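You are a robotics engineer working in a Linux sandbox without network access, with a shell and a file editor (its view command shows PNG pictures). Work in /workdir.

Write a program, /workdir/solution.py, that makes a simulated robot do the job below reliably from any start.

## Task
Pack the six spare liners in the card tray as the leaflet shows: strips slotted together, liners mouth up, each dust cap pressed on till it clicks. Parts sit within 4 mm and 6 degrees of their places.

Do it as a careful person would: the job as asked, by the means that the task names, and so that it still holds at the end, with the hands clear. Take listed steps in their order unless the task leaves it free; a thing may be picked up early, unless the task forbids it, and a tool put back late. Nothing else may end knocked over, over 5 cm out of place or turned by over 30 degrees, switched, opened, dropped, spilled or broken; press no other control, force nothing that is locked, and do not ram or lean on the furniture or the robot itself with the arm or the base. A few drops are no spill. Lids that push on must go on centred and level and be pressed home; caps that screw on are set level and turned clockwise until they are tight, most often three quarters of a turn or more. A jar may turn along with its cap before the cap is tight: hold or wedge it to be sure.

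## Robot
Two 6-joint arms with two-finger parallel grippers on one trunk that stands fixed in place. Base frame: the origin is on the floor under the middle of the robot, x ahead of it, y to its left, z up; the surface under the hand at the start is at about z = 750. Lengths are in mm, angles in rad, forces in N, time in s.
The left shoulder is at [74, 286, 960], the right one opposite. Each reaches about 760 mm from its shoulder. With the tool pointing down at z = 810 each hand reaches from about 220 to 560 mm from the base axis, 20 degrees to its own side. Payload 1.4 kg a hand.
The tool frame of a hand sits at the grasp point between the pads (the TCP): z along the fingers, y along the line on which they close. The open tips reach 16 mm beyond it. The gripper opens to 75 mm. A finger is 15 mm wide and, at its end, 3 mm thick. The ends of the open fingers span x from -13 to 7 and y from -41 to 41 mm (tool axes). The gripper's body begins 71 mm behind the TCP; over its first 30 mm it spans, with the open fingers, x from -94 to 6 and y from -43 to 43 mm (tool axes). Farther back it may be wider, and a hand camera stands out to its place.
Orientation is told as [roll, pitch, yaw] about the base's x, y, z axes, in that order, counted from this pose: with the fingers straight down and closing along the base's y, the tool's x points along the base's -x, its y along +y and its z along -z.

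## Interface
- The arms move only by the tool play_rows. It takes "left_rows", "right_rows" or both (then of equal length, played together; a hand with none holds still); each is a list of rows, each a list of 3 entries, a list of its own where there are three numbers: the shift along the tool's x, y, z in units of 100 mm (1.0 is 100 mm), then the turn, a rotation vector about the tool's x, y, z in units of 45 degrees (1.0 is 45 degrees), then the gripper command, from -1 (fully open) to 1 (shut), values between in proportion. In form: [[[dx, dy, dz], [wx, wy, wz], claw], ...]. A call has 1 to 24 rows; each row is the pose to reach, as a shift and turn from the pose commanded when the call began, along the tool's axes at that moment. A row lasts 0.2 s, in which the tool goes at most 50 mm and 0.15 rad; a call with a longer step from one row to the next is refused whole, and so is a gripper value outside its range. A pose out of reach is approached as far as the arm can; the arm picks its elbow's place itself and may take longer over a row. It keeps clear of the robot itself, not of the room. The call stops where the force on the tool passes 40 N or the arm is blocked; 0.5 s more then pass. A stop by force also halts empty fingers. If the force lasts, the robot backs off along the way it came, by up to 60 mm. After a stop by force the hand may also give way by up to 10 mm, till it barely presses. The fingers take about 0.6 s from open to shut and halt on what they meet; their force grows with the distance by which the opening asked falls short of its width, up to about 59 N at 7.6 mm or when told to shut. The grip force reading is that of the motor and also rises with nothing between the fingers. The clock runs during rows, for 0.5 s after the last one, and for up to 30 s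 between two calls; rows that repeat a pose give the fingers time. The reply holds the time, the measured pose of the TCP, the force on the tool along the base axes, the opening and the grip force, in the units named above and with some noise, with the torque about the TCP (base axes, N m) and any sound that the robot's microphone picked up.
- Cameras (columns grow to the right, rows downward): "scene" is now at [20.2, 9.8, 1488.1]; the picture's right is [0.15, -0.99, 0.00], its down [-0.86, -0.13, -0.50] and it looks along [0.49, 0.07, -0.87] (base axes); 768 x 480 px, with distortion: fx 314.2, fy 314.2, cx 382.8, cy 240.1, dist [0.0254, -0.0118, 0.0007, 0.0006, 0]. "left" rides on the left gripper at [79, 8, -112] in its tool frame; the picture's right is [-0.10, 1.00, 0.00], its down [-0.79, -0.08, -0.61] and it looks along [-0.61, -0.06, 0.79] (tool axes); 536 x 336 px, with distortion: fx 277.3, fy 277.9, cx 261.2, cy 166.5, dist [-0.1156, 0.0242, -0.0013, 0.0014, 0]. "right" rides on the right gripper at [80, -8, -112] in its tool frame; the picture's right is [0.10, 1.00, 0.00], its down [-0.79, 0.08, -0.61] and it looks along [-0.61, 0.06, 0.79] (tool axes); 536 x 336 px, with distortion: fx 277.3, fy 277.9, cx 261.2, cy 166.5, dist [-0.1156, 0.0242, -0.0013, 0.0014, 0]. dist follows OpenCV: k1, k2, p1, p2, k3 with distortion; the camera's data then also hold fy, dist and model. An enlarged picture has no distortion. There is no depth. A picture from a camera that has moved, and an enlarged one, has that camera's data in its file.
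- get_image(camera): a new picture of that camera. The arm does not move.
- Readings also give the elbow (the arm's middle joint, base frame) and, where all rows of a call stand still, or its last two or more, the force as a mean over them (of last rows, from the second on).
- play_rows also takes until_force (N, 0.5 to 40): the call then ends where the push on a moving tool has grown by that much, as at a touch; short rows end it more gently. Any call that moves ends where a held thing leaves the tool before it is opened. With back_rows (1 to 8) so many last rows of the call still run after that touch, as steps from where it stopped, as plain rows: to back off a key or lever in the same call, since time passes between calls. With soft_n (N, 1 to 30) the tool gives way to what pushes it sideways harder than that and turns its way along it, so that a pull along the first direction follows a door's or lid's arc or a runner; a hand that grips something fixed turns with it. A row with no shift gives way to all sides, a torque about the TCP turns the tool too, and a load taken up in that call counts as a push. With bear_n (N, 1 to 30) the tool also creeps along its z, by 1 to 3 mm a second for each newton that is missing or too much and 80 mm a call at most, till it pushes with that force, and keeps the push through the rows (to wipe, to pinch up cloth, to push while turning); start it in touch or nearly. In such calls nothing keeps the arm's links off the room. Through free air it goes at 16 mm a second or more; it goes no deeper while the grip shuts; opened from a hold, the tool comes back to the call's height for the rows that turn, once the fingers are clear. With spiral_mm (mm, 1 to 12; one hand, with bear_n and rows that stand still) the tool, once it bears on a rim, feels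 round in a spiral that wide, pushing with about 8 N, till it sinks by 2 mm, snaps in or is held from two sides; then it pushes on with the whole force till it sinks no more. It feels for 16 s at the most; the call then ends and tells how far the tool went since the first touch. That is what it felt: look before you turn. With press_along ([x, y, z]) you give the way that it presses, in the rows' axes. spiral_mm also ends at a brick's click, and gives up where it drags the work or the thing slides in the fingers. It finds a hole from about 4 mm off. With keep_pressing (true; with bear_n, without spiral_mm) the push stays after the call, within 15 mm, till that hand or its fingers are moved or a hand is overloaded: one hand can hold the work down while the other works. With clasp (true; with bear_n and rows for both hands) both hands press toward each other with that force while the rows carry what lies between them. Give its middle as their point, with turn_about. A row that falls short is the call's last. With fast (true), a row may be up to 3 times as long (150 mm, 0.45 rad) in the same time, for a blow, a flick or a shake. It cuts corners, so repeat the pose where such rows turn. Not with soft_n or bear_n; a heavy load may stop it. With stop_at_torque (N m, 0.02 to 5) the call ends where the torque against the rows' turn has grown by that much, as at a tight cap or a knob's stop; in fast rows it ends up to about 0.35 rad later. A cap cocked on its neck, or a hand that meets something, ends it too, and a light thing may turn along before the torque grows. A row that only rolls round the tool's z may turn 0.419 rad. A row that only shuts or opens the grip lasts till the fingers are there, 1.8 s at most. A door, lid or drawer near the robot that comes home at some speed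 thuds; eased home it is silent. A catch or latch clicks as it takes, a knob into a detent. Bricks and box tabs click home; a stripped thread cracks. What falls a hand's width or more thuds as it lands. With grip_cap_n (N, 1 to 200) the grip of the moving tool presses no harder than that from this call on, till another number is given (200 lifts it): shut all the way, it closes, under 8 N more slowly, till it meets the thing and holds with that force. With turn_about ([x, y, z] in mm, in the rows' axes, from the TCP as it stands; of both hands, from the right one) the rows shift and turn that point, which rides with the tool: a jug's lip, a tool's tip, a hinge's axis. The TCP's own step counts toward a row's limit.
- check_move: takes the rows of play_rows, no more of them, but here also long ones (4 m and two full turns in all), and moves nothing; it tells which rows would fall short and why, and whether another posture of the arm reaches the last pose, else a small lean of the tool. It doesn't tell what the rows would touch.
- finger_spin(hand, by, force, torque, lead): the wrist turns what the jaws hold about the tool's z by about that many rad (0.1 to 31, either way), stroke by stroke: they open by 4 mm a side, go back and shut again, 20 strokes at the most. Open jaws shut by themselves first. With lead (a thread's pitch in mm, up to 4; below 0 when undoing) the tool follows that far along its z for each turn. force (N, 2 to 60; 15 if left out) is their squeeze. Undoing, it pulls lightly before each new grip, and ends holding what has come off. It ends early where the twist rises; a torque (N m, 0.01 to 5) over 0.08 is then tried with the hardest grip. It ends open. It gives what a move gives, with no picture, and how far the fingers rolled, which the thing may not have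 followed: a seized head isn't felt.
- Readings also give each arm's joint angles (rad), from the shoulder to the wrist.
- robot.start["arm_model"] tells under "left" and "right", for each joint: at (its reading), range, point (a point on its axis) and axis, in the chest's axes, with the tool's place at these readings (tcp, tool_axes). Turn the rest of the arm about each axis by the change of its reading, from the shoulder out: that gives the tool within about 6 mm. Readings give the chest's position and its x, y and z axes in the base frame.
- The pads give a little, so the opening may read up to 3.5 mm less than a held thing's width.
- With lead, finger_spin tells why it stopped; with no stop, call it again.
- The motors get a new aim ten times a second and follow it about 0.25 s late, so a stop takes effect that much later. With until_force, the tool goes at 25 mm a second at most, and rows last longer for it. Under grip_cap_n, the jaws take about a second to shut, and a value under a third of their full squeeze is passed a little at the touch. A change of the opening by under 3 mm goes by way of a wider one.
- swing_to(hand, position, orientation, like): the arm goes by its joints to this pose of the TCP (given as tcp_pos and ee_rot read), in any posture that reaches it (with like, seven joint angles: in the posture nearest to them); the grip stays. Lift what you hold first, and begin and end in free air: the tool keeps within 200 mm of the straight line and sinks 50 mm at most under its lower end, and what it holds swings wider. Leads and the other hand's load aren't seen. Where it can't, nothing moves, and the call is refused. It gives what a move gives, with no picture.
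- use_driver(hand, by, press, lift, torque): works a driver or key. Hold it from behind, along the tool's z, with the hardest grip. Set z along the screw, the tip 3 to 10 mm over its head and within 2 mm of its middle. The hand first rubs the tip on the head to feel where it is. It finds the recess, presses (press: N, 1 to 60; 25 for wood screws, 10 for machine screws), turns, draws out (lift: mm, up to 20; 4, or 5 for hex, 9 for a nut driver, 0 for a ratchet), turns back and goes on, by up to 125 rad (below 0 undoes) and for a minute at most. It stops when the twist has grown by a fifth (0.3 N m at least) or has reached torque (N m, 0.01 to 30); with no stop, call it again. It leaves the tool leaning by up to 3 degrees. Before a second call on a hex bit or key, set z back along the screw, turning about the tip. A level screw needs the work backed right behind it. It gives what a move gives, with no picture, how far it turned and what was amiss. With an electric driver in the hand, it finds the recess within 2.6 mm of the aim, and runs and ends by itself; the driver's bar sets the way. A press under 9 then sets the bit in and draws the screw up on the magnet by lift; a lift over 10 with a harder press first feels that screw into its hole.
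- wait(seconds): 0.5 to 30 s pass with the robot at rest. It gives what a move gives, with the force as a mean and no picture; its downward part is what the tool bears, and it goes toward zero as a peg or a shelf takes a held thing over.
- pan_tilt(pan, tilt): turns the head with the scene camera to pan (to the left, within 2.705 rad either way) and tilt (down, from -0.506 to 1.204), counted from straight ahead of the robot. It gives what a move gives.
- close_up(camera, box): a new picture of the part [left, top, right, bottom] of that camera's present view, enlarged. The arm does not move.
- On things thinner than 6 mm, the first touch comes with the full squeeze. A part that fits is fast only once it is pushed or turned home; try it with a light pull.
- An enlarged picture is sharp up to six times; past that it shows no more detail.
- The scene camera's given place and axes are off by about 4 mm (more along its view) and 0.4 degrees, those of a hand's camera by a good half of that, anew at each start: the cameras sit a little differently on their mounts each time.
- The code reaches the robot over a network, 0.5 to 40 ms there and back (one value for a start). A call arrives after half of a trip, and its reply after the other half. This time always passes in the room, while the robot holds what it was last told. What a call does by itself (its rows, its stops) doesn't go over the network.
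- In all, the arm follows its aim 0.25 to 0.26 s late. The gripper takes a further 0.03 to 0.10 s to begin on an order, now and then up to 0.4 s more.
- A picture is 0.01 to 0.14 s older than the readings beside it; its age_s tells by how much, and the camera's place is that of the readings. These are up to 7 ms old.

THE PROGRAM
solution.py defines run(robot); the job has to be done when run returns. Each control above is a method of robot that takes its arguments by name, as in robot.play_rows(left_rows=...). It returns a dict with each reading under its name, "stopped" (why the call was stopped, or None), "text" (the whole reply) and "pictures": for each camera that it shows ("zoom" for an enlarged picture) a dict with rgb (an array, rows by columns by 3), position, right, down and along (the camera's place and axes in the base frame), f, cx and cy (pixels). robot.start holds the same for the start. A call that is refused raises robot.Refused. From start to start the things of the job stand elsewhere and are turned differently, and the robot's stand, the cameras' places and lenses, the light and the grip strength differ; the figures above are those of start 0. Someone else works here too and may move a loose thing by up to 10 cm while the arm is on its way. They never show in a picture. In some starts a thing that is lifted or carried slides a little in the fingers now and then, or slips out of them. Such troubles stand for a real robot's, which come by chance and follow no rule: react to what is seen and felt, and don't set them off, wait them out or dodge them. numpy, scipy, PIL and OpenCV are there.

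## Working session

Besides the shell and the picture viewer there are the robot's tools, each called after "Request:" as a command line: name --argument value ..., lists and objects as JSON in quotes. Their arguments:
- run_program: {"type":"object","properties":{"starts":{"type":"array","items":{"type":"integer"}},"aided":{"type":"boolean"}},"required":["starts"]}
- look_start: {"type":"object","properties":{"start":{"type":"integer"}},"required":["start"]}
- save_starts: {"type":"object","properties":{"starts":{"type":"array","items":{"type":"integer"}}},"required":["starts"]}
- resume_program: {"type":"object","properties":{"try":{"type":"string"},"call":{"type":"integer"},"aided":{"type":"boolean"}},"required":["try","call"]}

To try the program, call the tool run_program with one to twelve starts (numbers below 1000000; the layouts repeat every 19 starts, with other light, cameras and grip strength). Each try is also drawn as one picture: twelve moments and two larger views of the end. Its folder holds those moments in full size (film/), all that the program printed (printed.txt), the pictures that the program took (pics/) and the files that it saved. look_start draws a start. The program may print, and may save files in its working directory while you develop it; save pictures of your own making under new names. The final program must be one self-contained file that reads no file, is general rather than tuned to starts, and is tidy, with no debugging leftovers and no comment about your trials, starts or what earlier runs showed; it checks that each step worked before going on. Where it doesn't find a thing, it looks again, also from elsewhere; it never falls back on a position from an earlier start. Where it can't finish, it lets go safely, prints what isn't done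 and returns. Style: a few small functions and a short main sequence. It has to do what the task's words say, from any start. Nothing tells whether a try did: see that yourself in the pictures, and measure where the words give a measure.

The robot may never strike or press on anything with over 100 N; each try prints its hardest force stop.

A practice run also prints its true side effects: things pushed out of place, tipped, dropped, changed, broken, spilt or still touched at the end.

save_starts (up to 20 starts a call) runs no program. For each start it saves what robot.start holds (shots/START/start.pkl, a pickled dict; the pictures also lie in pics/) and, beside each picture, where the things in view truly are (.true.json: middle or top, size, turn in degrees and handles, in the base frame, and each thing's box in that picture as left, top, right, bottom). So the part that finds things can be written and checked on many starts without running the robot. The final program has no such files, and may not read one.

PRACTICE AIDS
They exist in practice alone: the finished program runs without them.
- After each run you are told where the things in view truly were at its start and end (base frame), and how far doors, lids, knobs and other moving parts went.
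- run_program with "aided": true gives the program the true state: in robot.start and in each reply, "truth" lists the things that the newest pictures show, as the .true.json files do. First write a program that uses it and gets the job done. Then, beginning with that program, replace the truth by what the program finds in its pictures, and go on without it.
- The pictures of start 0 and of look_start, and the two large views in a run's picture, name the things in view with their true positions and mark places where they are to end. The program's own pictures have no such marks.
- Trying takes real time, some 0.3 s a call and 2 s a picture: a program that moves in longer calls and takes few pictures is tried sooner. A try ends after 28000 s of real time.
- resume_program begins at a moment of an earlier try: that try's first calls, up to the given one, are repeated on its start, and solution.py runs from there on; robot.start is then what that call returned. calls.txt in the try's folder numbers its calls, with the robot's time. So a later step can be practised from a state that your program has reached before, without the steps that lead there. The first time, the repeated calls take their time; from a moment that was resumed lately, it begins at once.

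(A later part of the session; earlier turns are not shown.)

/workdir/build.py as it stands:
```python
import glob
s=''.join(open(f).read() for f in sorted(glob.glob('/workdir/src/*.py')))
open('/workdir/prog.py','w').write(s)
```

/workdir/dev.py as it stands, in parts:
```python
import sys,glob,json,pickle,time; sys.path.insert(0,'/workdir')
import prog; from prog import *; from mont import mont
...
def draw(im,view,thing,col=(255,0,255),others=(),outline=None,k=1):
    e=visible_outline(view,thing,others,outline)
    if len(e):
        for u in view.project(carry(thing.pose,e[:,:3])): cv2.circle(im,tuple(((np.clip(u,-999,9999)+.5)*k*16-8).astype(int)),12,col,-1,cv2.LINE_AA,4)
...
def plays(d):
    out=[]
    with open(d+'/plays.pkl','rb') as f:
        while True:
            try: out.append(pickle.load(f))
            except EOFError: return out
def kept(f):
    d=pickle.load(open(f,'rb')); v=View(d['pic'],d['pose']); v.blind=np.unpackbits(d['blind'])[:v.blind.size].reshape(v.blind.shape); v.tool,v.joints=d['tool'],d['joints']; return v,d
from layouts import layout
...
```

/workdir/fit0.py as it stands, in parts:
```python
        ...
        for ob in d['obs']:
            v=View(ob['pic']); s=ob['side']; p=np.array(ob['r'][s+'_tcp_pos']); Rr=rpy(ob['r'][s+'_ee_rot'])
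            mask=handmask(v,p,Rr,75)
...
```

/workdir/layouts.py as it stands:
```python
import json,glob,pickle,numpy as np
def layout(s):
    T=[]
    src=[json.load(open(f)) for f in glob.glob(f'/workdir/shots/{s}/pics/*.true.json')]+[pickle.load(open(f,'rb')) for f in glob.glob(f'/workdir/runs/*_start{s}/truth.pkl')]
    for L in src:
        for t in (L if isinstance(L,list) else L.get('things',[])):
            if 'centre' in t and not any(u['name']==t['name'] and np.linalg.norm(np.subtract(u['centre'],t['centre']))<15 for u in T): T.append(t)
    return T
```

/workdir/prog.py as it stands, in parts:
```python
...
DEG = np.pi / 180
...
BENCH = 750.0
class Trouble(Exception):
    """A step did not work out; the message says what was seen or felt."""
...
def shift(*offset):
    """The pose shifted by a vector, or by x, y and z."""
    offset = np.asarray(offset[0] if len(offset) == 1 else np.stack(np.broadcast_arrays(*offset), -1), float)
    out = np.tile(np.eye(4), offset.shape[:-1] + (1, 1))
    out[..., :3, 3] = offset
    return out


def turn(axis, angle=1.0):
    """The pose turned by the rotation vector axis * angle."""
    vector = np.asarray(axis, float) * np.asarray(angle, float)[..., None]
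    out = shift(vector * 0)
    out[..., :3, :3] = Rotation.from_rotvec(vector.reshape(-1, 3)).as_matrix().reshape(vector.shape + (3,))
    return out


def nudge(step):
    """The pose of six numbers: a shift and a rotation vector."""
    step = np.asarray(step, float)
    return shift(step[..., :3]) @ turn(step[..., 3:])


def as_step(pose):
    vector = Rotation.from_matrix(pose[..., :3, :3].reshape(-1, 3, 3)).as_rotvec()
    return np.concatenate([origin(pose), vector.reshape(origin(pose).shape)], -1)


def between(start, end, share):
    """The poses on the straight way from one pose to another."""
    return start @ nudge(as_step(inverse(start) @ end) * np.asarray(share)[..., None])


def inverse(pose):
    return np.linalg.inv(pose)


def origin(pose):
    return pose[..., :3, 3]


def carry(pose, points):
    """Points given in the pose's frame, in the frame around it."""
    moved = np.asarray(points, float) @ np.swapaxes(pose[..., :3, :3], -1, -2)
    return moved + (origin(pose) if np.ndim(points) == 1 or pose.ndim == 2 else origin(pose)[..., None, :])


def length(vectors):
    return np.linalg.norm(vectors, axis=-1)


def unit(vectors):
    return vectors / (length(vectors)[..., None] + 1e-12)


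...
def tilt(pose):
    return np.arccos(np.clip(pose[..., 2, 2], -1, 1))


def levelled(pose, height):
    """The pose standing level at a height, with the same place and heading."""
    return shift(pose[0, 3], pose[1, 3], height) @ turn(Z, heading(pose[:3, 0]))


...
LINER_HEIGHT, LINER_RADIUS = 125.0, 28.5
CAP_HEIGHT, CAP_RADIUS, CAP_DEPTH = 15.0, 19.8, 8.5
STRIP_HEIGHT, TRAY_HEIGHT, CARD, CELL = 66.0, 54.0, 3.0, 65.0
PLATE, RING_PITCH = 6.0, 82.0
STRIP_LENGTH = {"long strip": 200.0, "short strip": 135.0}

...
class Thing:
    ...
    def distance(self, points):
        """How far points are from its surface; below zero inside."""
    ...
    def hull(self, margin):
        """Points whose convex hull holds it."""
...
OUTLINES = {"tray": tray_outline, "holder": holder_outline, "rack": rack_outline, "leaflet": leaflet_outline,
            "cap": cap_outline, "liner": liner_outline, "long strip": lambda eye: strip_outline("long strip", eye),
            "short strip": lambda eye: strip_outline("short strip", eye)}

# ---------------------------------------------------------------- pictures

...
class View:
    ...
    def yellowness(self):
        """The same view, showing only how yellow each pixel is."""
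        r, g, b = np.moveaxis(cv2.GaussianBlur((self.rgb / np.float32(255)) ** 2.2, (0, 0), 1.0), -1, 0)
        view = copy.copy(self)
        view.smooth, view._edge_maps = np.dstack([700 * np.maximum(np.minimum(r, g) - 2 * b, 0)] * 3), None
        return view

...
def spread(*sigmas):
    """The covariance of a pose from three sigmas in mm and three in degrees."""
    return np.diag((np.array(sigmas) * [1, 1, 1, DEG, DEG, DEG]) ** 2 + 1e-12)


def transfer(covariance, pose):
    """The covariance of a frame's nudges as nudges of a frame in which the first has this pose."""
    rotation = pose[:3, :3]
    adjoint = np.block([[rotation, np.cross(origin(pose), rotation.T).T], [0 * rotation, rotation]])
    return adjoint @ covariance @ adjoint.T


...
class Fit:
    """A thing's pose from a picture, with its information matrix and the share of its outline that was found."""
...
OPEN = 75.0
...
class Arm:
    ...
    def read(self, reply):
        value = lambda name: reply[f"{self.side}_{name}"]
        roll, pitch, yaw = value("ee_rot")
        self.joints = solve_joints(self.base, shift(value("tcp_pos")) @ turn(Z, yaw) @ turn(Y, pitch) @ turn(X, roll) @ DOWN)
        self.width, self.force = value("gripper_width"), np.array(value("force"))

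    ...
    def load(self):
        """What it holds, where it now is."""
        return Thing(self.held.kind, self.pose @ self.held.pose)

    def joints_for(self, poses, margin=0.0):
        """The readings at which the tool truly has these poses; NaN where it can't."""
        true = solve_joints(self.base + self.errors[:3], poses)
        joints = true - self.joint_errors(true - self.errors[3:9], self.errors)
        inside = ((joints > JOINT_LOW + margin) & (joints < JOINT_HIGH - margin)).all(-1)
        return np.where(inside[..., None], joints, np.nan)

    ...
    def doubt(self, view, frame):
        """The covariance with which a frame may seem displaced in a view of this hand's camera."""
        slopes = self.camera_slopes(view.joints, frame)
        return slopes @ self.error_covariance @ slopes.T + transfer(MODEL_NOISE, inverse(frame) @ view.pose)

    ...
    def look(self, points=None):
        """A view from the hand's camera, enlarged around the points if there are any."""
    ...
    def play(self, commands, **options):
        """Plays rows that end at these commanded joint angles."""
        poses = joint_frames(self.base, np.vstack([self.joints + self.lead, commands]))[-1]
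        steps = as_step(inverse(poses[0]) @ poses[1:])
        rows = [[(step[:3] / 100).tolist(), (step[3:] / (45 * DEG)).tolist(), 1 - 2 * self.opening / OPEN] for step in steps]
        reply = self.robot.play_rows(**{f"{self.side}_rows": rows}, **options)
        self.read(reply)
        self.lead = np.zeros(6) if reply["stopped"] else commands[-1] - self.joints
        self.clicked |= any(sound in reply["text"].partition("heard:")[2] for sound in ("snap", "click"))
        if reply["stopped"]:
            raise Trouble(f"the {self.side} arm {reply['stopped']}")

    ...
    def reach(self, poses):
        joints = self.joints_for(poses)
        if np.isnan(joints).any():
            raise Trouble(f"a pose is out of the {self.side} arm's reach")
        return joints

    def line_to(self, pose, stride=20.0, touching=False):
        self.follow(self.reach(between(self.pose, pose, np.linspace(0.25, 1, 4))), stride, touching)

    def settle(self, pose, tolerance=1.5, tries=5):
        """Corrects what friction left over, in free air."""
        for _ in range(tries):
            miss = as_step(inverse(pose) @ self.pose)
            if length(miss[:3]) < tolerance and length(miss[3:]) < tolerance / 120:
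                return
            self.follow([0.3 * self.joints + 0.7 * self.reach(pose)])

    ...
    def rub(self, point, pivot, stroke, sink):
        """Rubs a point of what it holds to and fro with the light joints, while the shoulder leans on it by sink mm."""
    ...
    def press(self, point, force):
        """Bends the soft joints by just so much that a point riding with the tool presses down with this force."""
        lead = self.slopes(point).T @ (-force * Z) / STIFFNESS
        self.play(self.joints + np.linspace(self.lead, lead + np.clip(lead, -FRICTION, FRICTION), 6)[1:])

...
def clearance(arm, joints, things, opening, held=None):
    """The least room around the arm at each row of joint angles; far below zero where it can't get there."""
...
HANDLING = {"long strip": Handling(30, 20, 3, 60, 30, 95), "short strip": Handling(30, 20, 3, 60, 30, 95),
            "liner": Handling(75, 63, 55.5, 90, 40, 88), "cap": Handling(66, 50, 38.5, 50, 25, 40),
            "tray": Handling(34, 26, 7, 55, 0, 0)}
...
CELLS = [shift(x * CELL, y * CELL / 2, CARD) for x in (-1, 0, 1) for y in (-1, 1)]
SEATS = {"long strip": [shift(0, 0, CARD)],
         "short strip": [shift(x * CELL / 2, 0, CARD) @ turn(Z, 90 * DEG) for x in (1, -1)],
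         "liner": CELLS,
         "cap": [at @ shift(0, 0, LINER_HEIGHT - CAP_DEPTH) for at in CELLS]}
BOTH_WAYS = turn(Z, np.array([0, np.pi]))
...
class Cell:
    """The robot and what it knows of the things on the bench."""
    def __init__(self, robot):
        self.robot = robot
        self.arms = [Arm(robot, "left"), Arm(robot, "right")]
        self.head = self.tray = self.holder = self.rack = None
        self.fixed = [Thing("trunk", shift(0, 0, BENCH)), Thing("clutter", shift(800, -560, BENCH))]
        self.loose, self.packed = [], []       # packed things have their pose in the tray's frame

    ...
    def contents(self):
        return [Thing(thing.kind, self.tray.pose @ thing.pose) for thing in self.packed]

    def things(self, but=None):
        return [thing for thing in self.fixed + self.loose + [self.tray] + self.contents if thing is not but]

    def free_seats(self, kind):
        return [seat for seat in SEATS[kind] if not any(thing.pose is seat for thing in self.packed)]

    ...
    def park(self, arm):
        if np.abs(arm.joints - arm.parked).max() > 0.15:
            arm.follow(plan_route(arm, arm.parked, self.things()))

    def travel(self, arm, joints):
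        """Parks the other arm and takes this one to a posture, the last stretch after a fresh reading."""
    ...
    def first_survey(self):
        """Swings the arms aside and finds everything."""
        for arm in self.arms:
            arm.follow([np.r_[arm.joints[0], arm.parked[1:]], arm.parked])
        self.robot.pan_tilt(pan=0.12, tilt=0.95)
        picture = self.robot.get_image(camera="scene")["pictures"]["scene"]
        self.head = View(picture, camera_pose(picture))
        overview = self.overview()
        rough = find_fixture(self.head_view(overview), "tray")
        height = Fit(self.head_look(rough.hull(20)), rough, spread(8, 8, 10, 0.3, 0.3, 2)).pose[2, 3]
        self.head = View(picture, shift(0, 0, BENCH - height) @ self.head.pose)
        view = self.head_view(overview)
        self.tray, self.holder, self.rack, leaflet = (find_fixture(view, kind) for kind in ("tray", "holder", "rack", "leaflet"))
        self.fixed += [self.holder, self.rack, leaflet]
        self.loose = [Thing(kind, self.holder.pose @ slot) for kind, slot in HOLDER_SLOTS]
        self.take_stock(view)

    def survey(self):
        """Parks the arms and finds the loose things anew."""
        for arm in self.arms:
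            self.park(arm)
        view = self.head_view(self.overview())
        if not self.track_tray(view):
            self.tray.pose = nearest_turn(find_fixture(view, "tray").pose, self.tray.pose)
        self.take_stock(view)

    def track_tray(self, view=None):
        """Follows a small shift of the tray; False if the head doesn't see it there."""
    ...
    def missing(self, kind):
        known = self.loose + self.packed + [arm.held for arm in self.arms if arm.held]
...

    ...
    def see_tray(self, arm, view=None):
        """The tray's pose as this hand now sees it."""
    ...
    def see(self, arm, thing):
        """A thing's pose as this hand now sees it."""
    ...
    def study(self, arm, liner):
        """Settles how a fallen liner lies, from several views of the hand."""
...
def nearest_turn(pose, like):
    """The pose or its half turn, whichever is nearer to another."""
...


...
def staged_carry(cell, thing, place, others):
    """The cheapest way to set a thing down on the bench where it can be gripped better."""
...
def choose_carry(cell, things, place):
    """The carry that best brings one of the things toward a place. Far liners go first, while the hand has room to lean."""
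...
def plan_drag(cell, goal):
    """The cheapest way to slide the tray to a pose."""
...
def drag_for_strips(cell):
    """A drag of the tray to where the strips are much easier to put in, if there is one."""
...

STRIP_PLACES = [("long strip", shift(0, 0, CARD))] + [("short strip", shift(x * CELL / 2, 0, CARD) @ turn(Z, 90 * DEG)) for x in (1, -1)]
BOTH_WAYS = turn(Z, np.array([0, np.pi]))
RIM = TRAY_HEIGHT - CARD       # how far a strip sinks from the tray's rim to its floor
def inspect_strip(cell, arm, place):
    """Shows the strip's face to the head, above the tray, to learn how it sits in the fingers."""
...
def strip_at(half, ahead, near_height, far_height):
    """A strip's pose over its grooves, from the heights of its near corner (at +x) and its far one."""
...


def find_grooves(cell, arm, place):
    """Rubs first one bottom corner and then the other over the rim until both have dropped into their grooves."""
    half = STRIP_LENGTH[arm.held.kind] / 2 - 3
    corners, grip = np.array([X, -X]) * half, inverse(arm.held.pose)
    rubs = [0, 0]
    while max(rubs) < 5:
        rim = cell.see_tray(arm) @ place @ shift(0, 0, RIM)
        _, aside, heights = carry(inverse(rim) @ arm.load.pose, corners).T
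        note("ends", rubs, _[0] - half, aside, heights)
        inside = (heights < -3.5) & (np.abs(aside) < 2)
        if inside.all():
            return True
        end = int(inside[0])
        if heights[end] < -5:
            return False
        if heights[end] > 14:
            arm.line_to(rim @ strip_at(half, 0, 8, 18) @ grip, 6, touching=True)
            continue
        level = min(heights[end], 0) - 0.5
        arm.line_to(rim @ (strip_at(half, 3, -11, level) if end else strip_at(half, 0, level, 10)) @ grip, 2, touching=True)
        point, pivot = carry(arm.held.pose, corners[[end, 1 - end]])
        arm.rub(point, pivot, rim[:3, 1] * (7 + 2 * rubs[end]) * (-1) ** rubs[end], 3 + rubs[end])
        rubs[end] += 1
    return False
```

```bash
cd /workdir && git init -q . 2>/dev/null; printf 'runs\nshots\nv\nstart*\n__pycache__\n' > .gitignore; git add -A >/dev/null 2>&1; git -c user.name=a -c user.email=a@b commit -qm base 2>&1 | tail -1
mv src/h_strips.py src/i_strips.py
cat > src/h_handling.py <<'EOF'


# ---------------------------------------------------------------- picking up and letting go

def take_hold(cell, plan):
    """Goes to a thing, looks at it once more and shuts the fingers on it. Returns how far the hand was off its aim."""
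    arm, thing, way = plan.arm, plan.thing, HANDLING[plan.thing.kind]
    arm.opening = OPEN
    cell.travel(arm, arm.reach(thing.pose @ plan.closing @ shift(0, 0, -way.back)))
    grasp = cell.see(arm, thing) @ plan.closing
    arm.opening = way.opening
    arm.line_to(grasp @ shift(0, 0, -0.7 * way.back))
    arm.line_to(grasp @ shift(0, 0, -0.4 * way.back), 8)
    arm.line_to(grasp @ shift(0, 0, -7), 6)
    arm.line_to(grasp, 3)
    arm.settle(grasp, 2.0, 3)
    miss = nudge(as_step(inverse(grasp) @ arm.pose) * [1, 0, 1, 0, 1, 0])
    arm.grip(0, 200 if np.allclose(plan.closing, plan.holding, atol=0.1) else 6)
    note("gripped", arm.width, as_step(inverse(grasp) @ arm.pose)[:3])
    if not way.width * 0.85 - 2 < arm.width < way.width + 9:
        raise Trouble(f"the fingers did not close on the {thing.kind}")
    return miss


def pick_up(cell, plan):
    arm, way = plan.arm, HANDLING[plan.thing.kind]
    arm.held = Thing(plan.thing.kind, inverse(plan.holding @ take_hold(cell, plan)))
    cell.loose.remove(plan.thing)
    lifted = shift(0, 0, way.lift + 5) @ arm.pose
    for _ in range(3):
        arm.line_to(lifted, 5, touching=True)
        note("lifted", arm.width, origin(arm.pose - lifted), arm.force)
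        if origin(lifted - arm.pose)[2] < 9:
            break
    arm.grip(0)
    if not still_holds(arm):
        raise Trouble(f"the {plan.thing.kind} slipped out of the fingers")


def still_holds(arm):
    return arm.held is not None and arm.width > HANDLING[arm.held.kind].width * 0.85 - 2


def check_hold(arm, view):
    """Learns how a liner or a cap sits in the fingers."""
    if arm.held.kind == "cap":
        view = view.yellowness()
    fit = Fit(view, arm.load, transfer(spread(4, 2, 5, 1, 4, 1), inverse(arm.held.pose)))
    note("held", view, fit, arm.load)
    if not still_holds(arm) or fit.support < 0.5:
        raise Trouble(f"the {arm.held.kind} does not sit in the fingers as it did")
    arm.held.pose = inverse(view.tool) @ fit.pose


def let_go(arm, opening, back):
    """Takes the strain out of the arm, opens the fingers and draws them back."""
    arm.press(0 * Z, 0)
    arm.grip(opening)
    arm.held = None
    arm.line_to(arm.pose @ shift(0, 0, -back), 9)


def lower(cell, arm, place, depth):
    """Lowers what the hand holds onto a place, the last depth mm of the way slowly and straight down."""
    check_hold(arm, arm.look(arm.load.hull(8)))
    goal = place @ inverse(arm.held.pose)
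    arm.line_to(shift(0, 0, depth) @ goal, 8)
    arm.settle(shift(0, 0, depth) @ goal, 2.0)
    arm.line_to(shift(0, 0, -3) @ goal, 6, touching=True)
    note("down", origin(arm.pose - goal), arm.force)
    if origin(arm.pose - goal)[2] > 3:
        arm.line_to(shift(0, 0, -3) @ goal, 3, touching=True)
        note("down", origin(arm.pose - goal), arm.force)
    if origin(arm.pose - goal)[2] > 9:
        raise Trouble(f"the {arm.held.kind} does not go down to its place")


def set_down(cell, arm, place):
    """Sets what the hand holds on the bench."""
    kind, way = arm.held.kind, HANDLING[arm.held.kind]
    cell.travel(arm, arm.reach(shift(0, 0, 40) @ place @ inverse(arm.held.pose)))
    lower(cell, arm, place, 12)
    arm.press(origin(arm.held.pose), 2)
    cell.loose.append(Thing(kind, place))
    let_go(arm, way.opening, way.back)


def drag_tray(cell, plan):
    arm, way = plan.arm, HANDLING["tray"]
    take_hold(cell, plan)
    grip = inverse(cell.tray.pose) @ arm.pose
    try:
        for stride in (7, 3):
            arm.line_to(plan.place @ grip, stride, touching=True)
    finally:
        cell.tray.pose = levelled(arm.pose @ inverse(grip), BENCH)
    let_go(arm, way.release, way.back)
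    cell.see_tray(arm)


# ---------------------------------------------------------------- the liners and their caps

def put_liner(cell, arm, seat):
    cell.travel(arm, arm.reach(cell.tray.pose @ shift(0, 0, HANDLING["liner"].drop) @ seat @ inverse(arm.held.pose)))
    cell.track_tray()
    lower(cell, arm, cell.tray.pose @ seat, STRIP_HEIGHT + 7)


def see_lip(cell, arm, seat):
    """Holds the cap a little beyond its liner, so that the hand's camera sees both. Returns the cap's place."""
    place = cell.tray.pose @ seat
    tool = place @ inverse(arm.held.pose)
    beyond = unit(origin(place - tool @ arm.mount) * [1, 1, 0])
    cell.travel(arm, arm.reach(shift(14 * beyond + 44 * Z) @ tool))
    view = arm.look(np.vstack([arm.load.hull(6), Thing("cap", place).hull(12)]))
    check_hold(arm, view)
    liner = Thing("liner", place @ shift(0, 0, CAP_DEPTH - LINER_HEIGHT))
    fit = Fit(view, liner, arm.doubt(view, liner.pose) + spread(4, 4, 0.5, 0.5, 0.5, 0), [arm.load], lip_outline)
    note("lip", view, fit, liner, [arm.load])
    if fit.support < 0.6 or fit.count < 25:
        raise Trouble("a liner's lip is not in sight")
    return shift(carry(fit.pose, LINER_HEIGHT * Z) - carry(liner.pose, LINER_HEIGHT * Z)) @ place


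def put_cap(cell, arm, seat):
    """Sets the cap on centred and level and presses it till it clicks."""
    arm.clicked = False
    for _ in range(4):
        goal = see_lip(cell, arm, seat) @ inverse(arm.held.pose)
        arm.line_to(shift(0, 0, CAP_DEPTH + 10) @ goal, 8)
        arm.settle(shift(0, 0, CAP_DEPTH + 4) @ goal, 1.2, 6)
        note("hover", origin(arm.pose - goal))
        arm.line_to(goal, 2, touching=True)
        note("touch", origin(arm.pose - goal), arm.clicked)
        if arm.clicked or origin(arm.pose - goal)[2] < CAP_DEPTH - 1:
            arm.press(origin(arm.held.pose), 10)
            note("press", origin(arm.pose - goal), arm.clicked)
        if arm.clicked:
            return
        arm.line_to(shift(0, 0, 30) @ goal, 6, touching=True)
    raise Trouble("a cap does not click on")
EOF
python3 - <<'EOF'
import re
s=open('/workdir/src/i_strips.py').read()
a=s.index('STRIP_PLACES'); b=s.index('RIM =')
s=s[:a]+s[b:]
s=s[:s.index('def find_grooves')]+'''def find_grooves(cell, arm, place):
    """Rubs first one bottom corner and then the other over the rim until both have dropped into their grooves."""
    half = STRIP_LENGTH[arm.held.kind] / 2 - 3
    corners, grip = np.array([X, -X]) * half, inverse(arm.held.pose)
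    rubs = [0, 0]
    while max(rubs) < 4:
        rim = cell.see_tray(arm) @ place @ shift(0, 0, RIM)
        ahead, aside, heights = (carry(inverse(rim) @ arm.load.pose, corners) - corners).T
        note("ends", rubs, ahead[0], aside, heights)
        inside = (heights < -3.5) & (np.abs(aside) < 3)
        if inside.all():
            return
        end = int(inside[0])
        if end == 0:
            hover = rim @ strip_at(half, 0, 6, 16) @ grip
            arm.line_to(hover, 6, touching=heights[0] < 3)
            arm.settle(hover, 1.3)
        level = min(heights[1], 0) - 0.5
        arm.line_to(rim @ (strip_at(half, 3, -11, level) if end else strip_at(half, 0, -0.5, 10)) @ grip, 2, touching=True)
        point, pivot = carry(arm.held.pose, corners[[end, 1 - end]])
        arm.rub(point, pivot, rim[:3, 1] * (7 + 2 * rubs[end]) * (-1) ** sum(rubs), 3 + rubs[end])
        rubs[end] += 1
    raise Trouble(f"the {arm.held.kind} does not find its grooves")


def put_strip(cell, arm, seat):
    if carry(inverse(arm.held.pose), X)[0] < origin(inverse(arm.held.pose))[0]:
        seat, arm.held.pose = seat @ BOTH_WAYS[1], arm.held.pose @ BOTH_WAYS[1]
    inspect_strip(cell, arm, seat)
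    grip = inverse(arm.held.pose)
    cell.travel(arm, arm.reach(cell.tray.pose @ seat @ shift(0, 0, 85) @ grip))
    find_grooves(cell, arm, seat)
    for height in (20, -5, -6, -8):
        place = cell.see_tray(arm) @ seat
        arm.line_to(place @ shift(0, 0, height) @ grip, 4, touching=True)
        ends = carry(inverse(place) @ arm.load.pose, np.array([X, -X]) * STRIP_LENGTH[arm.held.kind] / 2)
        note("down", ends[:, 1:].ravel(), arm.force)
        if ends[:, 2].max() < 3:
            return
    raise Trouble(f"the {arm.held.kind} does not go down to the floor")
'''
open('/workdir/src/i_strips.py','w').write(s)
EOF
cat > src/j_main.py <<'EOF'


# ---------------------------------------------------------------- the job

PUT = {"long strip": put_strip, "short strip": put_strip, "liner": put_liner, "cap": put_cap}


def fetch(cell, choose):
    """Picks up the thing of the chosen carry; a fallen liner is first studied and the choice made anew."""
    plan = choose(None)
    if plan.arm and plan.thing is not plan.arm.held and tilt(plan.thing.pose) > 10 * DEG:
        cell.study(plan.arm, plan.thing)
        plan = choose(plan.thing)
    if not plan.arm:
        raise Trouble("no arm can carry the next part")
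    note("PLAN", plan)
    if plan.thing is not plan.arm.held:
        pick_up(cell, plan)
    return plan


def clear_tray(cell):
    """Stands up elsewhere any liner that leans on the tray."""
    for liner in cell.parts("liner"):
        if liner not in cell.loose or (tilt(liner.pose) > 10 * DEG and cell.tray.distance(liner.hull(0)).min() < 15):
            plan = fetch(cell, lambda _: staged_carry(cell, liner, cell.tray.pose @ CELLS[0], cell.things(but=liner)))
            set_down(cell, plan.arm, plan.place)


def draw_tray_near(cell):
    plan = drag_for_strips(cell)
    note("PLAN", plan)
    if plan.arm:
        drag_tray(cell, plan)


def put_tray_back(cell):
    """Slides the tray back to about where it stood."""
    step = as_step(inverse(cell.tray_home) @ cell.tray.pose)
    excess = max(length(step[:3]) / 20, abs(step[5]) / (12 * DEG))
    if excess > 1.6:
        plan = plan_drag(cell, between(cell.tray_home, cell.tray.pose, 0.7 / excess))
        note("PLAN", plan)
        if not plan.arm:
            raise Trouble("no arm can slide the tray back")
        drag_tray(cell, plan)


def pack(cell, kind):
    """Fills the seats of one kind of part, those far from the working arm first."""
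    while cell.free_seats(kind):
        base = cell.arms[kind != "liner"].base
        seat = max(cell.free_seats(kind), key=lambda seat: length(origin(cell.tray.pose @ seat) - base))
        if not cell.parts(kind):
            raise Trouble(f"no further {kind} is in sight")
        tray = cell.tray.pose
        plan = fetch(cell, lambda thing: choose_carry(cell, [thing] if thing else cell.parts(kind), tray @ seat))
        if length(origin(plan.place - tray @ seat)) > 1:
            set_down(cell, plan.arm, plan.place)
            continue
        PUT[kind](cell, plan.arm, inverse(tray) @ plan.place)
        cell.packed.append(Thing(kind, seat))
        let_go(plan.arm, HANDLING[kind].release, HANDLING[kind].back)
        note("DONE", cell, kind)


def get_clear(cell, arm):
    """Lifts a hand away from whatever it touches."""
    if not still_holds(arm):
        arm.held = None
        arm.grip(min(arm.width + 12, OPEN))
    for _ in range(5):
        if clearance(arm, arm.joints, cell.things(), arm.width, arm.held) > 15:
            break
        ways = [Z, Z - unit(origin(arm.pose) - arm.base)] + [-arm.pose[:3, 2]]
        poses = shift(30 * unit(np.array(ways if arm.held else ways[::-1]))) @ arm.pose
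        for pose in poses[~np.isnan(arm.joints_for(poses)[:, 0])][:1]:
            arm.line_to(pose, 7, touching=True)


def persist(cell, step, *details):
    """Does a step; after a setback it gets clear, finds everything anew and takes the step up again."""
    for _ in range(5):
        try:
            return step(cell, *details)
        except (Trouble, cell.robot.Refused) as setback:
            print(f"Setback: {setback}")
            note("SETBACK", setback)
        for arm in cell.arms:
            get_clear(cell, arm)
        cell.survey()
    return step(cell, *details)


def run(robot):
    cell = Cell(robot)
    try:
        cell.first_survey()
        for arm in cell.arms:
            persist(cell, Cell.calibrate, arm)
        persist(cell, clear_tray)
        persist(cell, draw_tray_near)
        persist(cell, pack, "long strip")
        persist(cell, pack, "short strip")
        persist(cell, put_tray_back)
        persist(cell, pack, "liner")
        persist(cell, pack, "cap")
        for arm in cell.arms:
            cell.park(arm)
        print("The tray is packed.")
    except (Trouble, robot.Refused) as trouble:
        print(f"Giving up: {trouble}")
EOF
python3 - <<'EOF'
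s=open('/workdir/src/g_cell.py').read()
s=s.replace("self.head = self.tray = self.holder = self.rack = None","self.head = self.tray = self.tray_home = self.holder = self.rack = None")
s=s.replace('''    def free_seats(self, kind):''','''    def parts(self, kind):
        """The part of this kind that a hand holds, or else the loose ones."""
        held = [arm.held for arm in self.arms if arm.held and arm.held.kind == kind]
        return held or [thing for thing in self.loose if thing.kind == kind]

    def free_seats(self, kind):''')
s=s.replace('''        self.fixed += [self.holder, self.rack, leaflet]
''','''        self.fixed += [self.holder, self.rack, leaflet]
        self.tray_home = self.tray.pose
''')
s=s.replace('''            self.tray.pose = nearest_turn(''','''            self.tray.pose = self.tray_home = nearest_turn(''')
s=s.replace("if not any(thing.pose is seat for thing in self.packed)]","if not any(np.allclose(thing.pose, seat) for thing in self.packed)]")
open('/workdir/src/g_cell.py','w').write(s)
EOF
cat > harness.py <<'EOF'
"""dev helpers used inside runs"""
import sys,os,pickle,time,traceback; sys.path.insert(0,'/workdir')
import prog; from prog import *
from dev import draw
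np.set_printoptions(precision=1,suppress=True,linewidth=190)
def log(*a):
    with open('log.txt','a') as f: print(*a,file=f)
def st(p):
    s=as_step(p); return np.r_[s[:3],s[3:]/DEG].round(2).tolist()
KIND={'brown card tray':'tray','long card strip':'long strip','short card strip':'short strip','spare glass liner':'liner','yellow dust cap':'cap'}
def truth_things(T):
    return [Thing(KIND[t['name']],shift(t['centre'][0],t['centre'][1],t['foot_top_z'][0])@turn(Z,t['yaw']*DEG)) for t in T if t['name'] in KIND]
N=[0]; G=dict(calls=0,time=0,truth=[],cell=None,robot=None)
def keep(name,view,things=(),others=(),**k):
    N[0]+=1; os.makedirs('k',exist_ok=True); f=f'k/{N[0]:03d}_{name}'
    im=view.rgb[...,::-1].copy(); im[cv2.morphologyEx(view.blind,cv2.MORPH_GRADIENT,np.ones((2,2),np.uint8))>0]=(255,255,0)
    for t in things: draw(im,view,t,others=[o for o in others if o is not t])
    cv2.imwrite(f+'.jpg',im,[1,90])
    pickle.dump(dict(pic=dict(png=cv2.imencode('.png',view.rgb)[1],f=view.focal[0],cx=view.centre[0],cy=view.centre[1]),pose=view.pose,blind=np.packbits(view.blind),tool=getattr(view,'tool',None),joints=getattr(view,'joints',None),things=things,others=others,truth=G['truth'],**k),open(f+'.pkl','wb'))
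    return f
def fmt(x):
    if isinstance(x,np.ndarray): return str((x.round(1)+0.).tolist()).replace(',','')
    if isinstance(x,(float,np.floating)): return f'{x:.2f}'
    return str(x)
MID={'tray':27,'long strip':33,'short strip':33,'liner':62.5,'cap':7.5}
def versus(kind,pose):
    T=[t for t in G['truth'] if KIND.get(t['name'])==kind]
    if not T: return ''
    p=carry(pose,MID[kind]*Z); t=min(T,key=lambda t:length(t['centre']-p)); return f"err{fmt(p-t['centre'])} tilt {tilt(pose)/DEG:.0f}/{t['tilt']}"
def note(tag,*a):
    if tag=='stock':
        v,c=a; n=keep(tag,v,[t for t in c.things() if t.kind in OUTLINES]); log(f'  [{n[2:]}] missing',[c.missing(k) for k in SEATS])
    elif tag=='study':
        for v in a[0]: n=keep(tag,v,[Thing('liner',a[1])])
        log(f'  [{n[2:]}]',fmt(a[2]),versus('liner',a[1]))
    elif tag in('up','fixture'): pass
    elif tag=='PLAN':
        p=a[0]; log('PLAN',f"#{G['calls']} t{G['time']:.0f}",*((p.arm.side,p.thing.kind,fmt(p.cost),fmt(origin(p.thing.pose).round()),f'tilt{tilt(p.thing.pose)/DEG:.0f}','->',fmt(origin(p.place).round()),'pitch',fmt(np.arccos(-np.array([(p.thing.pose@p.closing)[2,2],(p.place@p.holding)[2,2]]))/DEG)) if p.arm else ()))
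    elif tag=='DONE': log('DONE',a[1],versus(a[1],a[0].contents[-1].pose)); save_state(a[0])
    elif tag=='SETBACK': log('SETBACK',f"#{G['calls']} t{G['time']:.0f}",a[0],'@',' '.join(f.name for f in traceback.extract_tb(a[0].__traceback__)[2:]))
    elif a and isinstance(a[0],View):
        v,f,t=a[:3]; o=a[3] if len(a)>3 else ()
        n=keep(tag.replace(' ','_'),v,[Thing(t.kind,f.pose)],o,prior=t.pose)
        log(f'  [{n[2:]}]',fmt(np.array(st(inverse(t.pose)@f.pose))),f'{f.support:.2f} {f.count}',versus(t.kind,f.pose))
    else: log(tag,*map(fmt,a))
prog.note=note
def save_state(cell):
    robot=cell.robot; os.makedirs('s',exist_ok=True)
    for o in [cell]+cell.arms: o.robot=None
    pickle.dump((cell,N[0]),open(f"s/{G['calls']}.pkl",'wb'))
    for o in [cell]+cell.arms: o.robot=robot
    log('STATE',G['calls'],G['time'])
def load_state(f,robot):
    cell,N[0]=pickle.load(open(f,'rb')); G['calls']=int(os.path.basename(f)[:-4])
    for o in [cell]+cell.arms: o.robot=robot
    return cell
class Spy:
    """Counts calls and keeps the newest truth and any unusual reply text."""
    def __init__(s,robot): s.r=robot; s.start=robot.start; s.Refused=robot.Refused
    def __getattr__(s,name):
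        def call(**k):
            G['calls']+=1; r=getattr(s.r,name)(**k); G['time']=r.get('time',G['time'])
            if r.get('truth') and r.get('pictures'): G['truth']=r['truth']
            if name=='play_rows':
                side='left' if 'left_rows' in k else 'right'
                with open('plays.pkl','ab') as f: pickle.dump(dict(n=G['calls'],side=side,t=r['time'],p=r[side+'_tcp_pos'],F=r[side+'_force'],w=r[side+'_gripper_width'],stopped=r['stopped'],text=extra(r)),f)
                if extra(r): log('   !',G['calls'],extra(r))
            return r
        return call
def extra(r):
    return ' | '.join(l for l in r['text'].split('\n') if l and not any(l.startswith(k) for k in ('time','left','right','chest','head')))[:300]
def whole(robot):
    try: prog.run(Spy(robot))
    except Exception: log(traceback.format_exc())
    log('END',G['calls'],G['time'],round(time.process_time()))
EOF
cat > solution.py <<'EOF'
import sys; sys.path.insert(0,'/workdir')
from harness import *
def run(robot): whole(robot)
EOF
sed -i "s/d=pickle.load(open(f,'rb')); v=View(d\['pic'\],d\['pose'\])/d=pickle.load(open(f,'rb')); d['pic'].setdefault('rgb',cv2.imdecode(d['pic']['png'],1) if 'png' in d['pic'] else 0); v=View(d['pic'],d['pose'])/" dev.py
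python3 build.py && python3 -c "import harness" && df -h /workdir | tail -1; du -sh runs; python3 -m pyflakes prog.py 2>&1 | head
```

```text
bash: line 107: git: command not found
/dev/vda        252G  2.7G   79G   4% /
1.3G	runs
python3.13: No module named pyflakes
```

Request:
run_program --starts '[0,3,13,16]' --aided true

```text
start 0: the program ran to its end; ended at 671 s after 319 calls; force stops 0; side effects: lt long is still touched; picture: runs/025_start0/film.png
truly, at the start (base frame, mm): brown card tray middle [430.0, -77.0, 777.0], turned -62.0 degrees; long card strip middle [560.0, -320.0, 789.0], turned -90.0 degrees; short card strip middle [470.0, -320.0, 789.0], turned -90.0 degrees; short card strip middle [515.0, -320.0, 789.0], turned -90.0 degrees; spare glass liner middle [683.0, 171.0, 812.0], turned 131.0 degrees; spare glass liner middle [544.0, 430.0, 812.0], turned -168.0 degrees; spare glass liner middle [360.0, 129.0, 812.0], turned 77.0 degrees; spare glass liner middle [618.0, 257.0, 812.0], turned -85.0 degrees; spare glass liner middle [359.0, 420.0, 812.0], turned -69.0 degrees; spare glass liner middle [327.0, 286.0, 812.0], turned -132.0 degrees; yellow dust cap middle [520.0, -475.0, 758.0], turned 81.0 degrees; yellow dust cap middle [616.0, -356.0, 758.0], turned -84.0 degrees; yellow dust cap middle [624.0, -239.0, 758.0], turned 176.0 degrees; yellow dust cap middle [319.0, -395.0, 758.0], turned -61.0 degrees; yellow dust cap middle [334.0, -307.0, 758.0], turned -24.0 degrees; yellow dust cap middle [259.0, -210.0, 758.0], turned -65.0 degrees
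truly, at the end (base frame, mm): brown card tray middle [431.0, -78.0, 777.0], turned -63.0 degrees; long card strip middle [418.0, -64.0, 844.0], turned -63.0 degrees; short card strip middle [470.0, -320.0, 789.0], turned -90.0 degrees; short card strip middle [515.0, -320.0, 789.0], turned -90.0 degrees; spare glass liner middle [683.0, 171.0, 812.0], turned 131.0 degrees; spare glass liner middle [544.0, 430.0, 812.0], turned -168.0 degrees; spare glass liner middle [360.0, 129.0, 812.0], turned 77.0 degrees; spare glass liner middle [618.0, 257.0, 812.0], turned -85.0 degrees; spare glass liner middle [359.0, 420.0, 812.0], turned -69.0 degrees; spare glass liner middle [327.0, 286.0, 812.0], turned -132.0 degrees; yellow dust cap middle [520.0, -475.0, 758.0], turned 81.0 degrees; yellow dust cap middle [624.0, -239.0, 758.0], turned 176.0 degrees; yellow dust cap middle [319.0, -395.0, 758.0], turned -61.0 degrees; yellow dust cap middle [334.0, -307.0, 758.0], turned -24.0 degrees; yellow dust cap middle [259.0, -210.0, 758.0], turned -65.0 degrees; leaflet middle [778.0, -107.0, 883.0], turned -85.0 degrees
Setback: the long strip does not find its grooves
Setback: the long strip does not find its grooves
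Setback: the long strip does not find its grooves
Setback: the long strip does not find its grooves
Setback: the long strip does not find its grooves
Giving up: the long strip does not find its grooves

start 3: the program ran to its end; ended at 853 s after 452 calls; force stops 0; side effects: none; picture: runs/025_start3/film.png
truly, at the start (base frame, mm): brown card tray middle [446.0, 33.0, 777.0], turned -89.0 degrees; long card strip middle [560.0, -220.0, 789.0], turned -90.0 degrees; short card strip middle [470.0, -220.0, 789.0], turned -90.0 degrees; short card strip middle [515.0, -220.0, 789.0], turned -90.0 degrees; spare glass liner middle [290.0, 510.0, 812.0], turned 161.0 degrees; spare glass liner middle [291.0, 37.0, 812.0], turned 177.0 degrees; spare glass liner middle [302.0, 342.0, 812.0], turned -174.0 degrees; spare glass liner middle [318.0, 224.0, 812.0], turned -145.0 degrees; spare glass liner middle [698.0, 388.0, 812.0], turned -136.0 degrees; spare glass liner middle [586.0, 70.0, 812.0], turned -116.0 degrees; yellow dust cap middle [267.0, -46.0, 758.0], turned -11.0 degrees; yellow dust cap middle [447.0, -374.0, 758.0], turned 19.0 degrees; yellow dust cap middle [333.0, -240.0, 758.0], turned -100.0 degrees; yellow dust cap middle [594.0, -74.0, 758.0], turned -48.0 degrees; yellow dust cap middle [307.0, -124.0, 758.0], turned 64.0 degrees; yellow dust cap middle [316.0, -307.0, 758.0], turned -159.0 degrees
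truly, at the end (base frame, mm): brown card tray middle [439.0, 23.0, 777.0], turned -92.0 degrees; long card strip middle [439.0, 23.0, 787.0], turned -92.0 degrees; short card strip middle [441.0, 55.0, 787.0], turned 177.0 degrees; short card strip middle [438.0, -10.0, 787.0], turned 177.0 degrees; spare glass liner middle [407.0, 92.0, 816.0], turned 99.0 degrees; spare glass liner middle [404.0, 27.0, 816.0], turned -170.0 degrees; spare glass liner middle [472.0, 89.0, 816.0], turned -162.0 degrees; spare glass liner middle [402.0, -39.0, 816.0], turned 123.0 degrees; spare glass liner middle [471.0, -46.0, 816.0], turned 163.0 degrees; spare glass liner middle [469.0, 24.0, 816.0], turned -148.0 degrees; yellow dust cap middle [267.0, -46.0, 758.0], turned -11.0 degrees; yellow dust cap middle [447.0, -374.0, 758.0], turned 19.0 degrees; yellow dust cap middle [333.0, -240.0, 758.0], turned -100.0 degrees; yellow dust cap middle [594.0, -74.0, 758.0], turned -48.0 degrees; yellow dust cap middle [307.0, -124.0, 758.0], turned 64.0 degrees; yellow dust cap middle [316.0, -307.0, 758.0], turned -159.0 degrees
Setback: the long strip does not find its grooves
Setback: the short strip does not find its grooves
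Setback: no further cap is in sight
Setback: no further cap is in sight
Setback: no further cap is in sight
Setback: no further cap is in sight
Setback: no further cap is in sight
Giving up: no further cap is in sight

start 13: the program ran to its end; ended at 873 s after 454 calls; force stops 0; side effects: none; picture: runs/025_start13/film.png
truly, at the start (base frame, mm): brown card tray middle [322.0, 21.0, 777.0], turned 174.0 degrees; long card strip middle [510.0, -220.0, 789.0], turned -90.0 degrees; short card strip middle [420.0, -220.0, 789.0], turned -90.0 degrees; short card strip middle [465.0, -220.0, 789.0], turned -90.0 degrees; spare glass liner middle [281.0, 164.0, 812.0], turned 36.0 degrees; spare glass liner middle [485.0, 542.0, 812.0], turned 121.0 degrees; spare glass liner middle [292.0, 312.0, 812.0], turned -175.0 degrees; spare glass liner middle [553.0, 312.0, 812.0], turned 104.0 degrees; spare glass liner middle [592.0, 438.0, 812.0], turned -161.0 degrees; spare glass liner middle [506.0, 115.0, 812.0], turned 149.0 degrees; yellow dust cap middle [267.0, -301.0, 758.0], turned 10.0 degrees; yellow dust cap middle [480.0, -78.0, 758.0], turned -170.0 degrees; yellow dust cap middle [386.0, -113.0, 758.0], turned 169.0 degrees; yellow dust cap middle [350.0, -415.0, 758.0], turned 166.0 degrees; yellow dust cap middle [343.0, -328.0, 758.0], turned -4.0 degrees; yellow dust cap middle [229.0, -209.0, 758.0], turned -165.0 degrees
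truly, at the end (base frame, mm): brown card tray middle [301.0, 21.0, 777.0], turned 171.0 degrees; long card strip middle [301.0, 22.0, 787.0], turned 171.0 degrees; short card strip middle [333.0, 17.0, 787.0], turned -99.0 degrees; short card strip middle [269.0, 26.0, 787.0], turned -99.0 degrees; spare glass liner middle [240.0, 62.0, 816.0], turned 89.0 degrees; spare glass liner middle [235.0, -2.0, 816.0], turned -49.0 degrees; spare glass liner middle [306.0, 53.0, 816.0], turned -152.0 degrees; spare glass liner middle [369.0, 43.0, 816.0], turned 156.0 degrees; spare glass liner middle [363.0, -18.0, 816.0], turned 100.0 degrees; spare glass liner middle [294.0, -8.0, 816.0], turned 119.0 degrees; yellow dust cap middle [267.0, -301.0, 758.0], turned 10.0 degrees; yellow dust cap middle [480.0, -78.0, 758.0], turned -170.0 degrees; yellow dust cap middle [386.0, -113.0, 758.0], turned 169.0 degrees; yellow dust cap middle [350.0, -415.0, 758.0], turned 166.0 degrees; yellow dust cap middle [343.0, -328.0, 758.0], turned -4.0 degrees; yellow dust cap middle [229.0, -209.0, 758.0], turned -165.0 degrees
Setback: the long strip does not find its grooves
Setback: the long strip does not find its grooves
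Setback: no further cap is in sight
Setback: no further cap is in sight
Setback: no further cap is in sight
Setback: no further cap is in sight
Setback: no further cap is in sight
Giving up: no further cap is in sight

start 16: the program ran to its end; ended at 617 s after 291 calls; force stops 0; side effects: lt long is still touched; picture: runs/025_start16/film.png
truly, at the start (base frame, mm): brown card tray middle [439.0, -92.0, 777.0], turned 2.0 degrees; long card strip middle [560.0, -320.0, 789.0], turned -90.0 degrees; short card strip middle [470.0, -320.0, 789.0], turned -90.0 degrees; short card strip middle [515.0, -320.0, 789.0], turned -90.0 degrees; spare glass liner middle [603.0, 73.0, 812.0], turned -85.0 degrees; spare glass liner middle [454.0, 408.0, 812.0], turned 170.0 degrees; spare glass liner middle [304.0, 185.0, 812.0], turned -159.0 degrees; spare glass liner middle [621.0, 354.0, 812.0], turned -67.0 degrees; spare glass liner middle [317.0, 338.0, 812.0], turned -46.0 degrees; spare glass liner middle [455.0, 36.0, 812.0], turned -161.0 degrees; yellow dust cap middle [481.0, -463.0, 758.0], turned -143.0 degrees; yellow dust cap middle [331.0, -210.0, 758.0], turned -91.0 degrees; yellow dust cap middle [267.0, -177.0, 758.0], turned 53.0 degrees; yellow dust cap middle [305.0, 64.0, 758.0], turned -24.0 degrees; yellow dust cap middle [291.0, -69.0, 758.0], turned 17.0 degrees; yellow dust cap middle [347.0, -498.0, 758.0], turned -146.0 degrees
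truly, at the end (base frame, mm): brown card tray middle [426.0, -102.0, 777.0], turned 6.0 degrees; long card strip middle [425.0, -103.0, 836.0], turned 5.0 degrees; short card strip middle [470.0, -320.0, 789.0], turned -90.0 degrees; short card strip middle [515.0, -320.0, 789.0], turned -90.0 degrees; spare glass liner middle [603.0, 73.0, 812.0], turned -85.0 degrees; spare glass liner middle [454.0, 408.0, 812.0], turned 170.0 degrees; spare glass liner middle [304.0, 185.0, 812.0], turned -159.0 degrees; spare glass liner middle [621.0, 354.0, 812.0], turned -67.0 degrees; spare glass liner middle [317.0, 338.0, 812.0], turned -46.0 degrees; spare glass liner middle [455.0, 36.0, 812.0], turned -161.0 degrees; yellow dust cap middle [481.0, -463.0, 758.0], turned -143.0 degrees; yellow dust cap middle [331.0, -210.0, 758.0], turned -91.0 degrees; yellow dust cap middle [267.0, -177.0, 758.0], turned 53.0 degrees; yellow dust cap middle [305.0, 64.0, 758.0], turned -24.0 degrees; yellow dust cap middle [291.0, -69.0, 758.0], turned 17.0 degrees; yellow dust cap middle [347.0, -498.0, 758.0], turned -146.0 degrees
Setback: the long strip does not find its grooves
Setback: the long strip does not find its grooves
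Setback: the long strip does not find its grooves
Setback: the long strip does not find its grooves
Setback: the long strip does not find its grooves
/workdir/harness.py:38: RuntimeWarning: invalid value encountered in arccos
  p=a[0]; log('PLAN',f"#{G['calls']} t{G['time']:.0f}",*((p.arm.side,p.thing.kind,fmt(p.cost),fmt(origin(p.thing.pose).round()),f'tilt{tilt(p.thing.pose)/DEG:.0f}','->',fmt(origin(p.place).round()),'pitch',fmt(np.arccos(-np.array([(p.thing.pose@p.closing)[2,2],(p.place@p.holding)[2,2]]))/DEG)) if p.arm else ()))
Giving up: the long strip does not find its grooves
```

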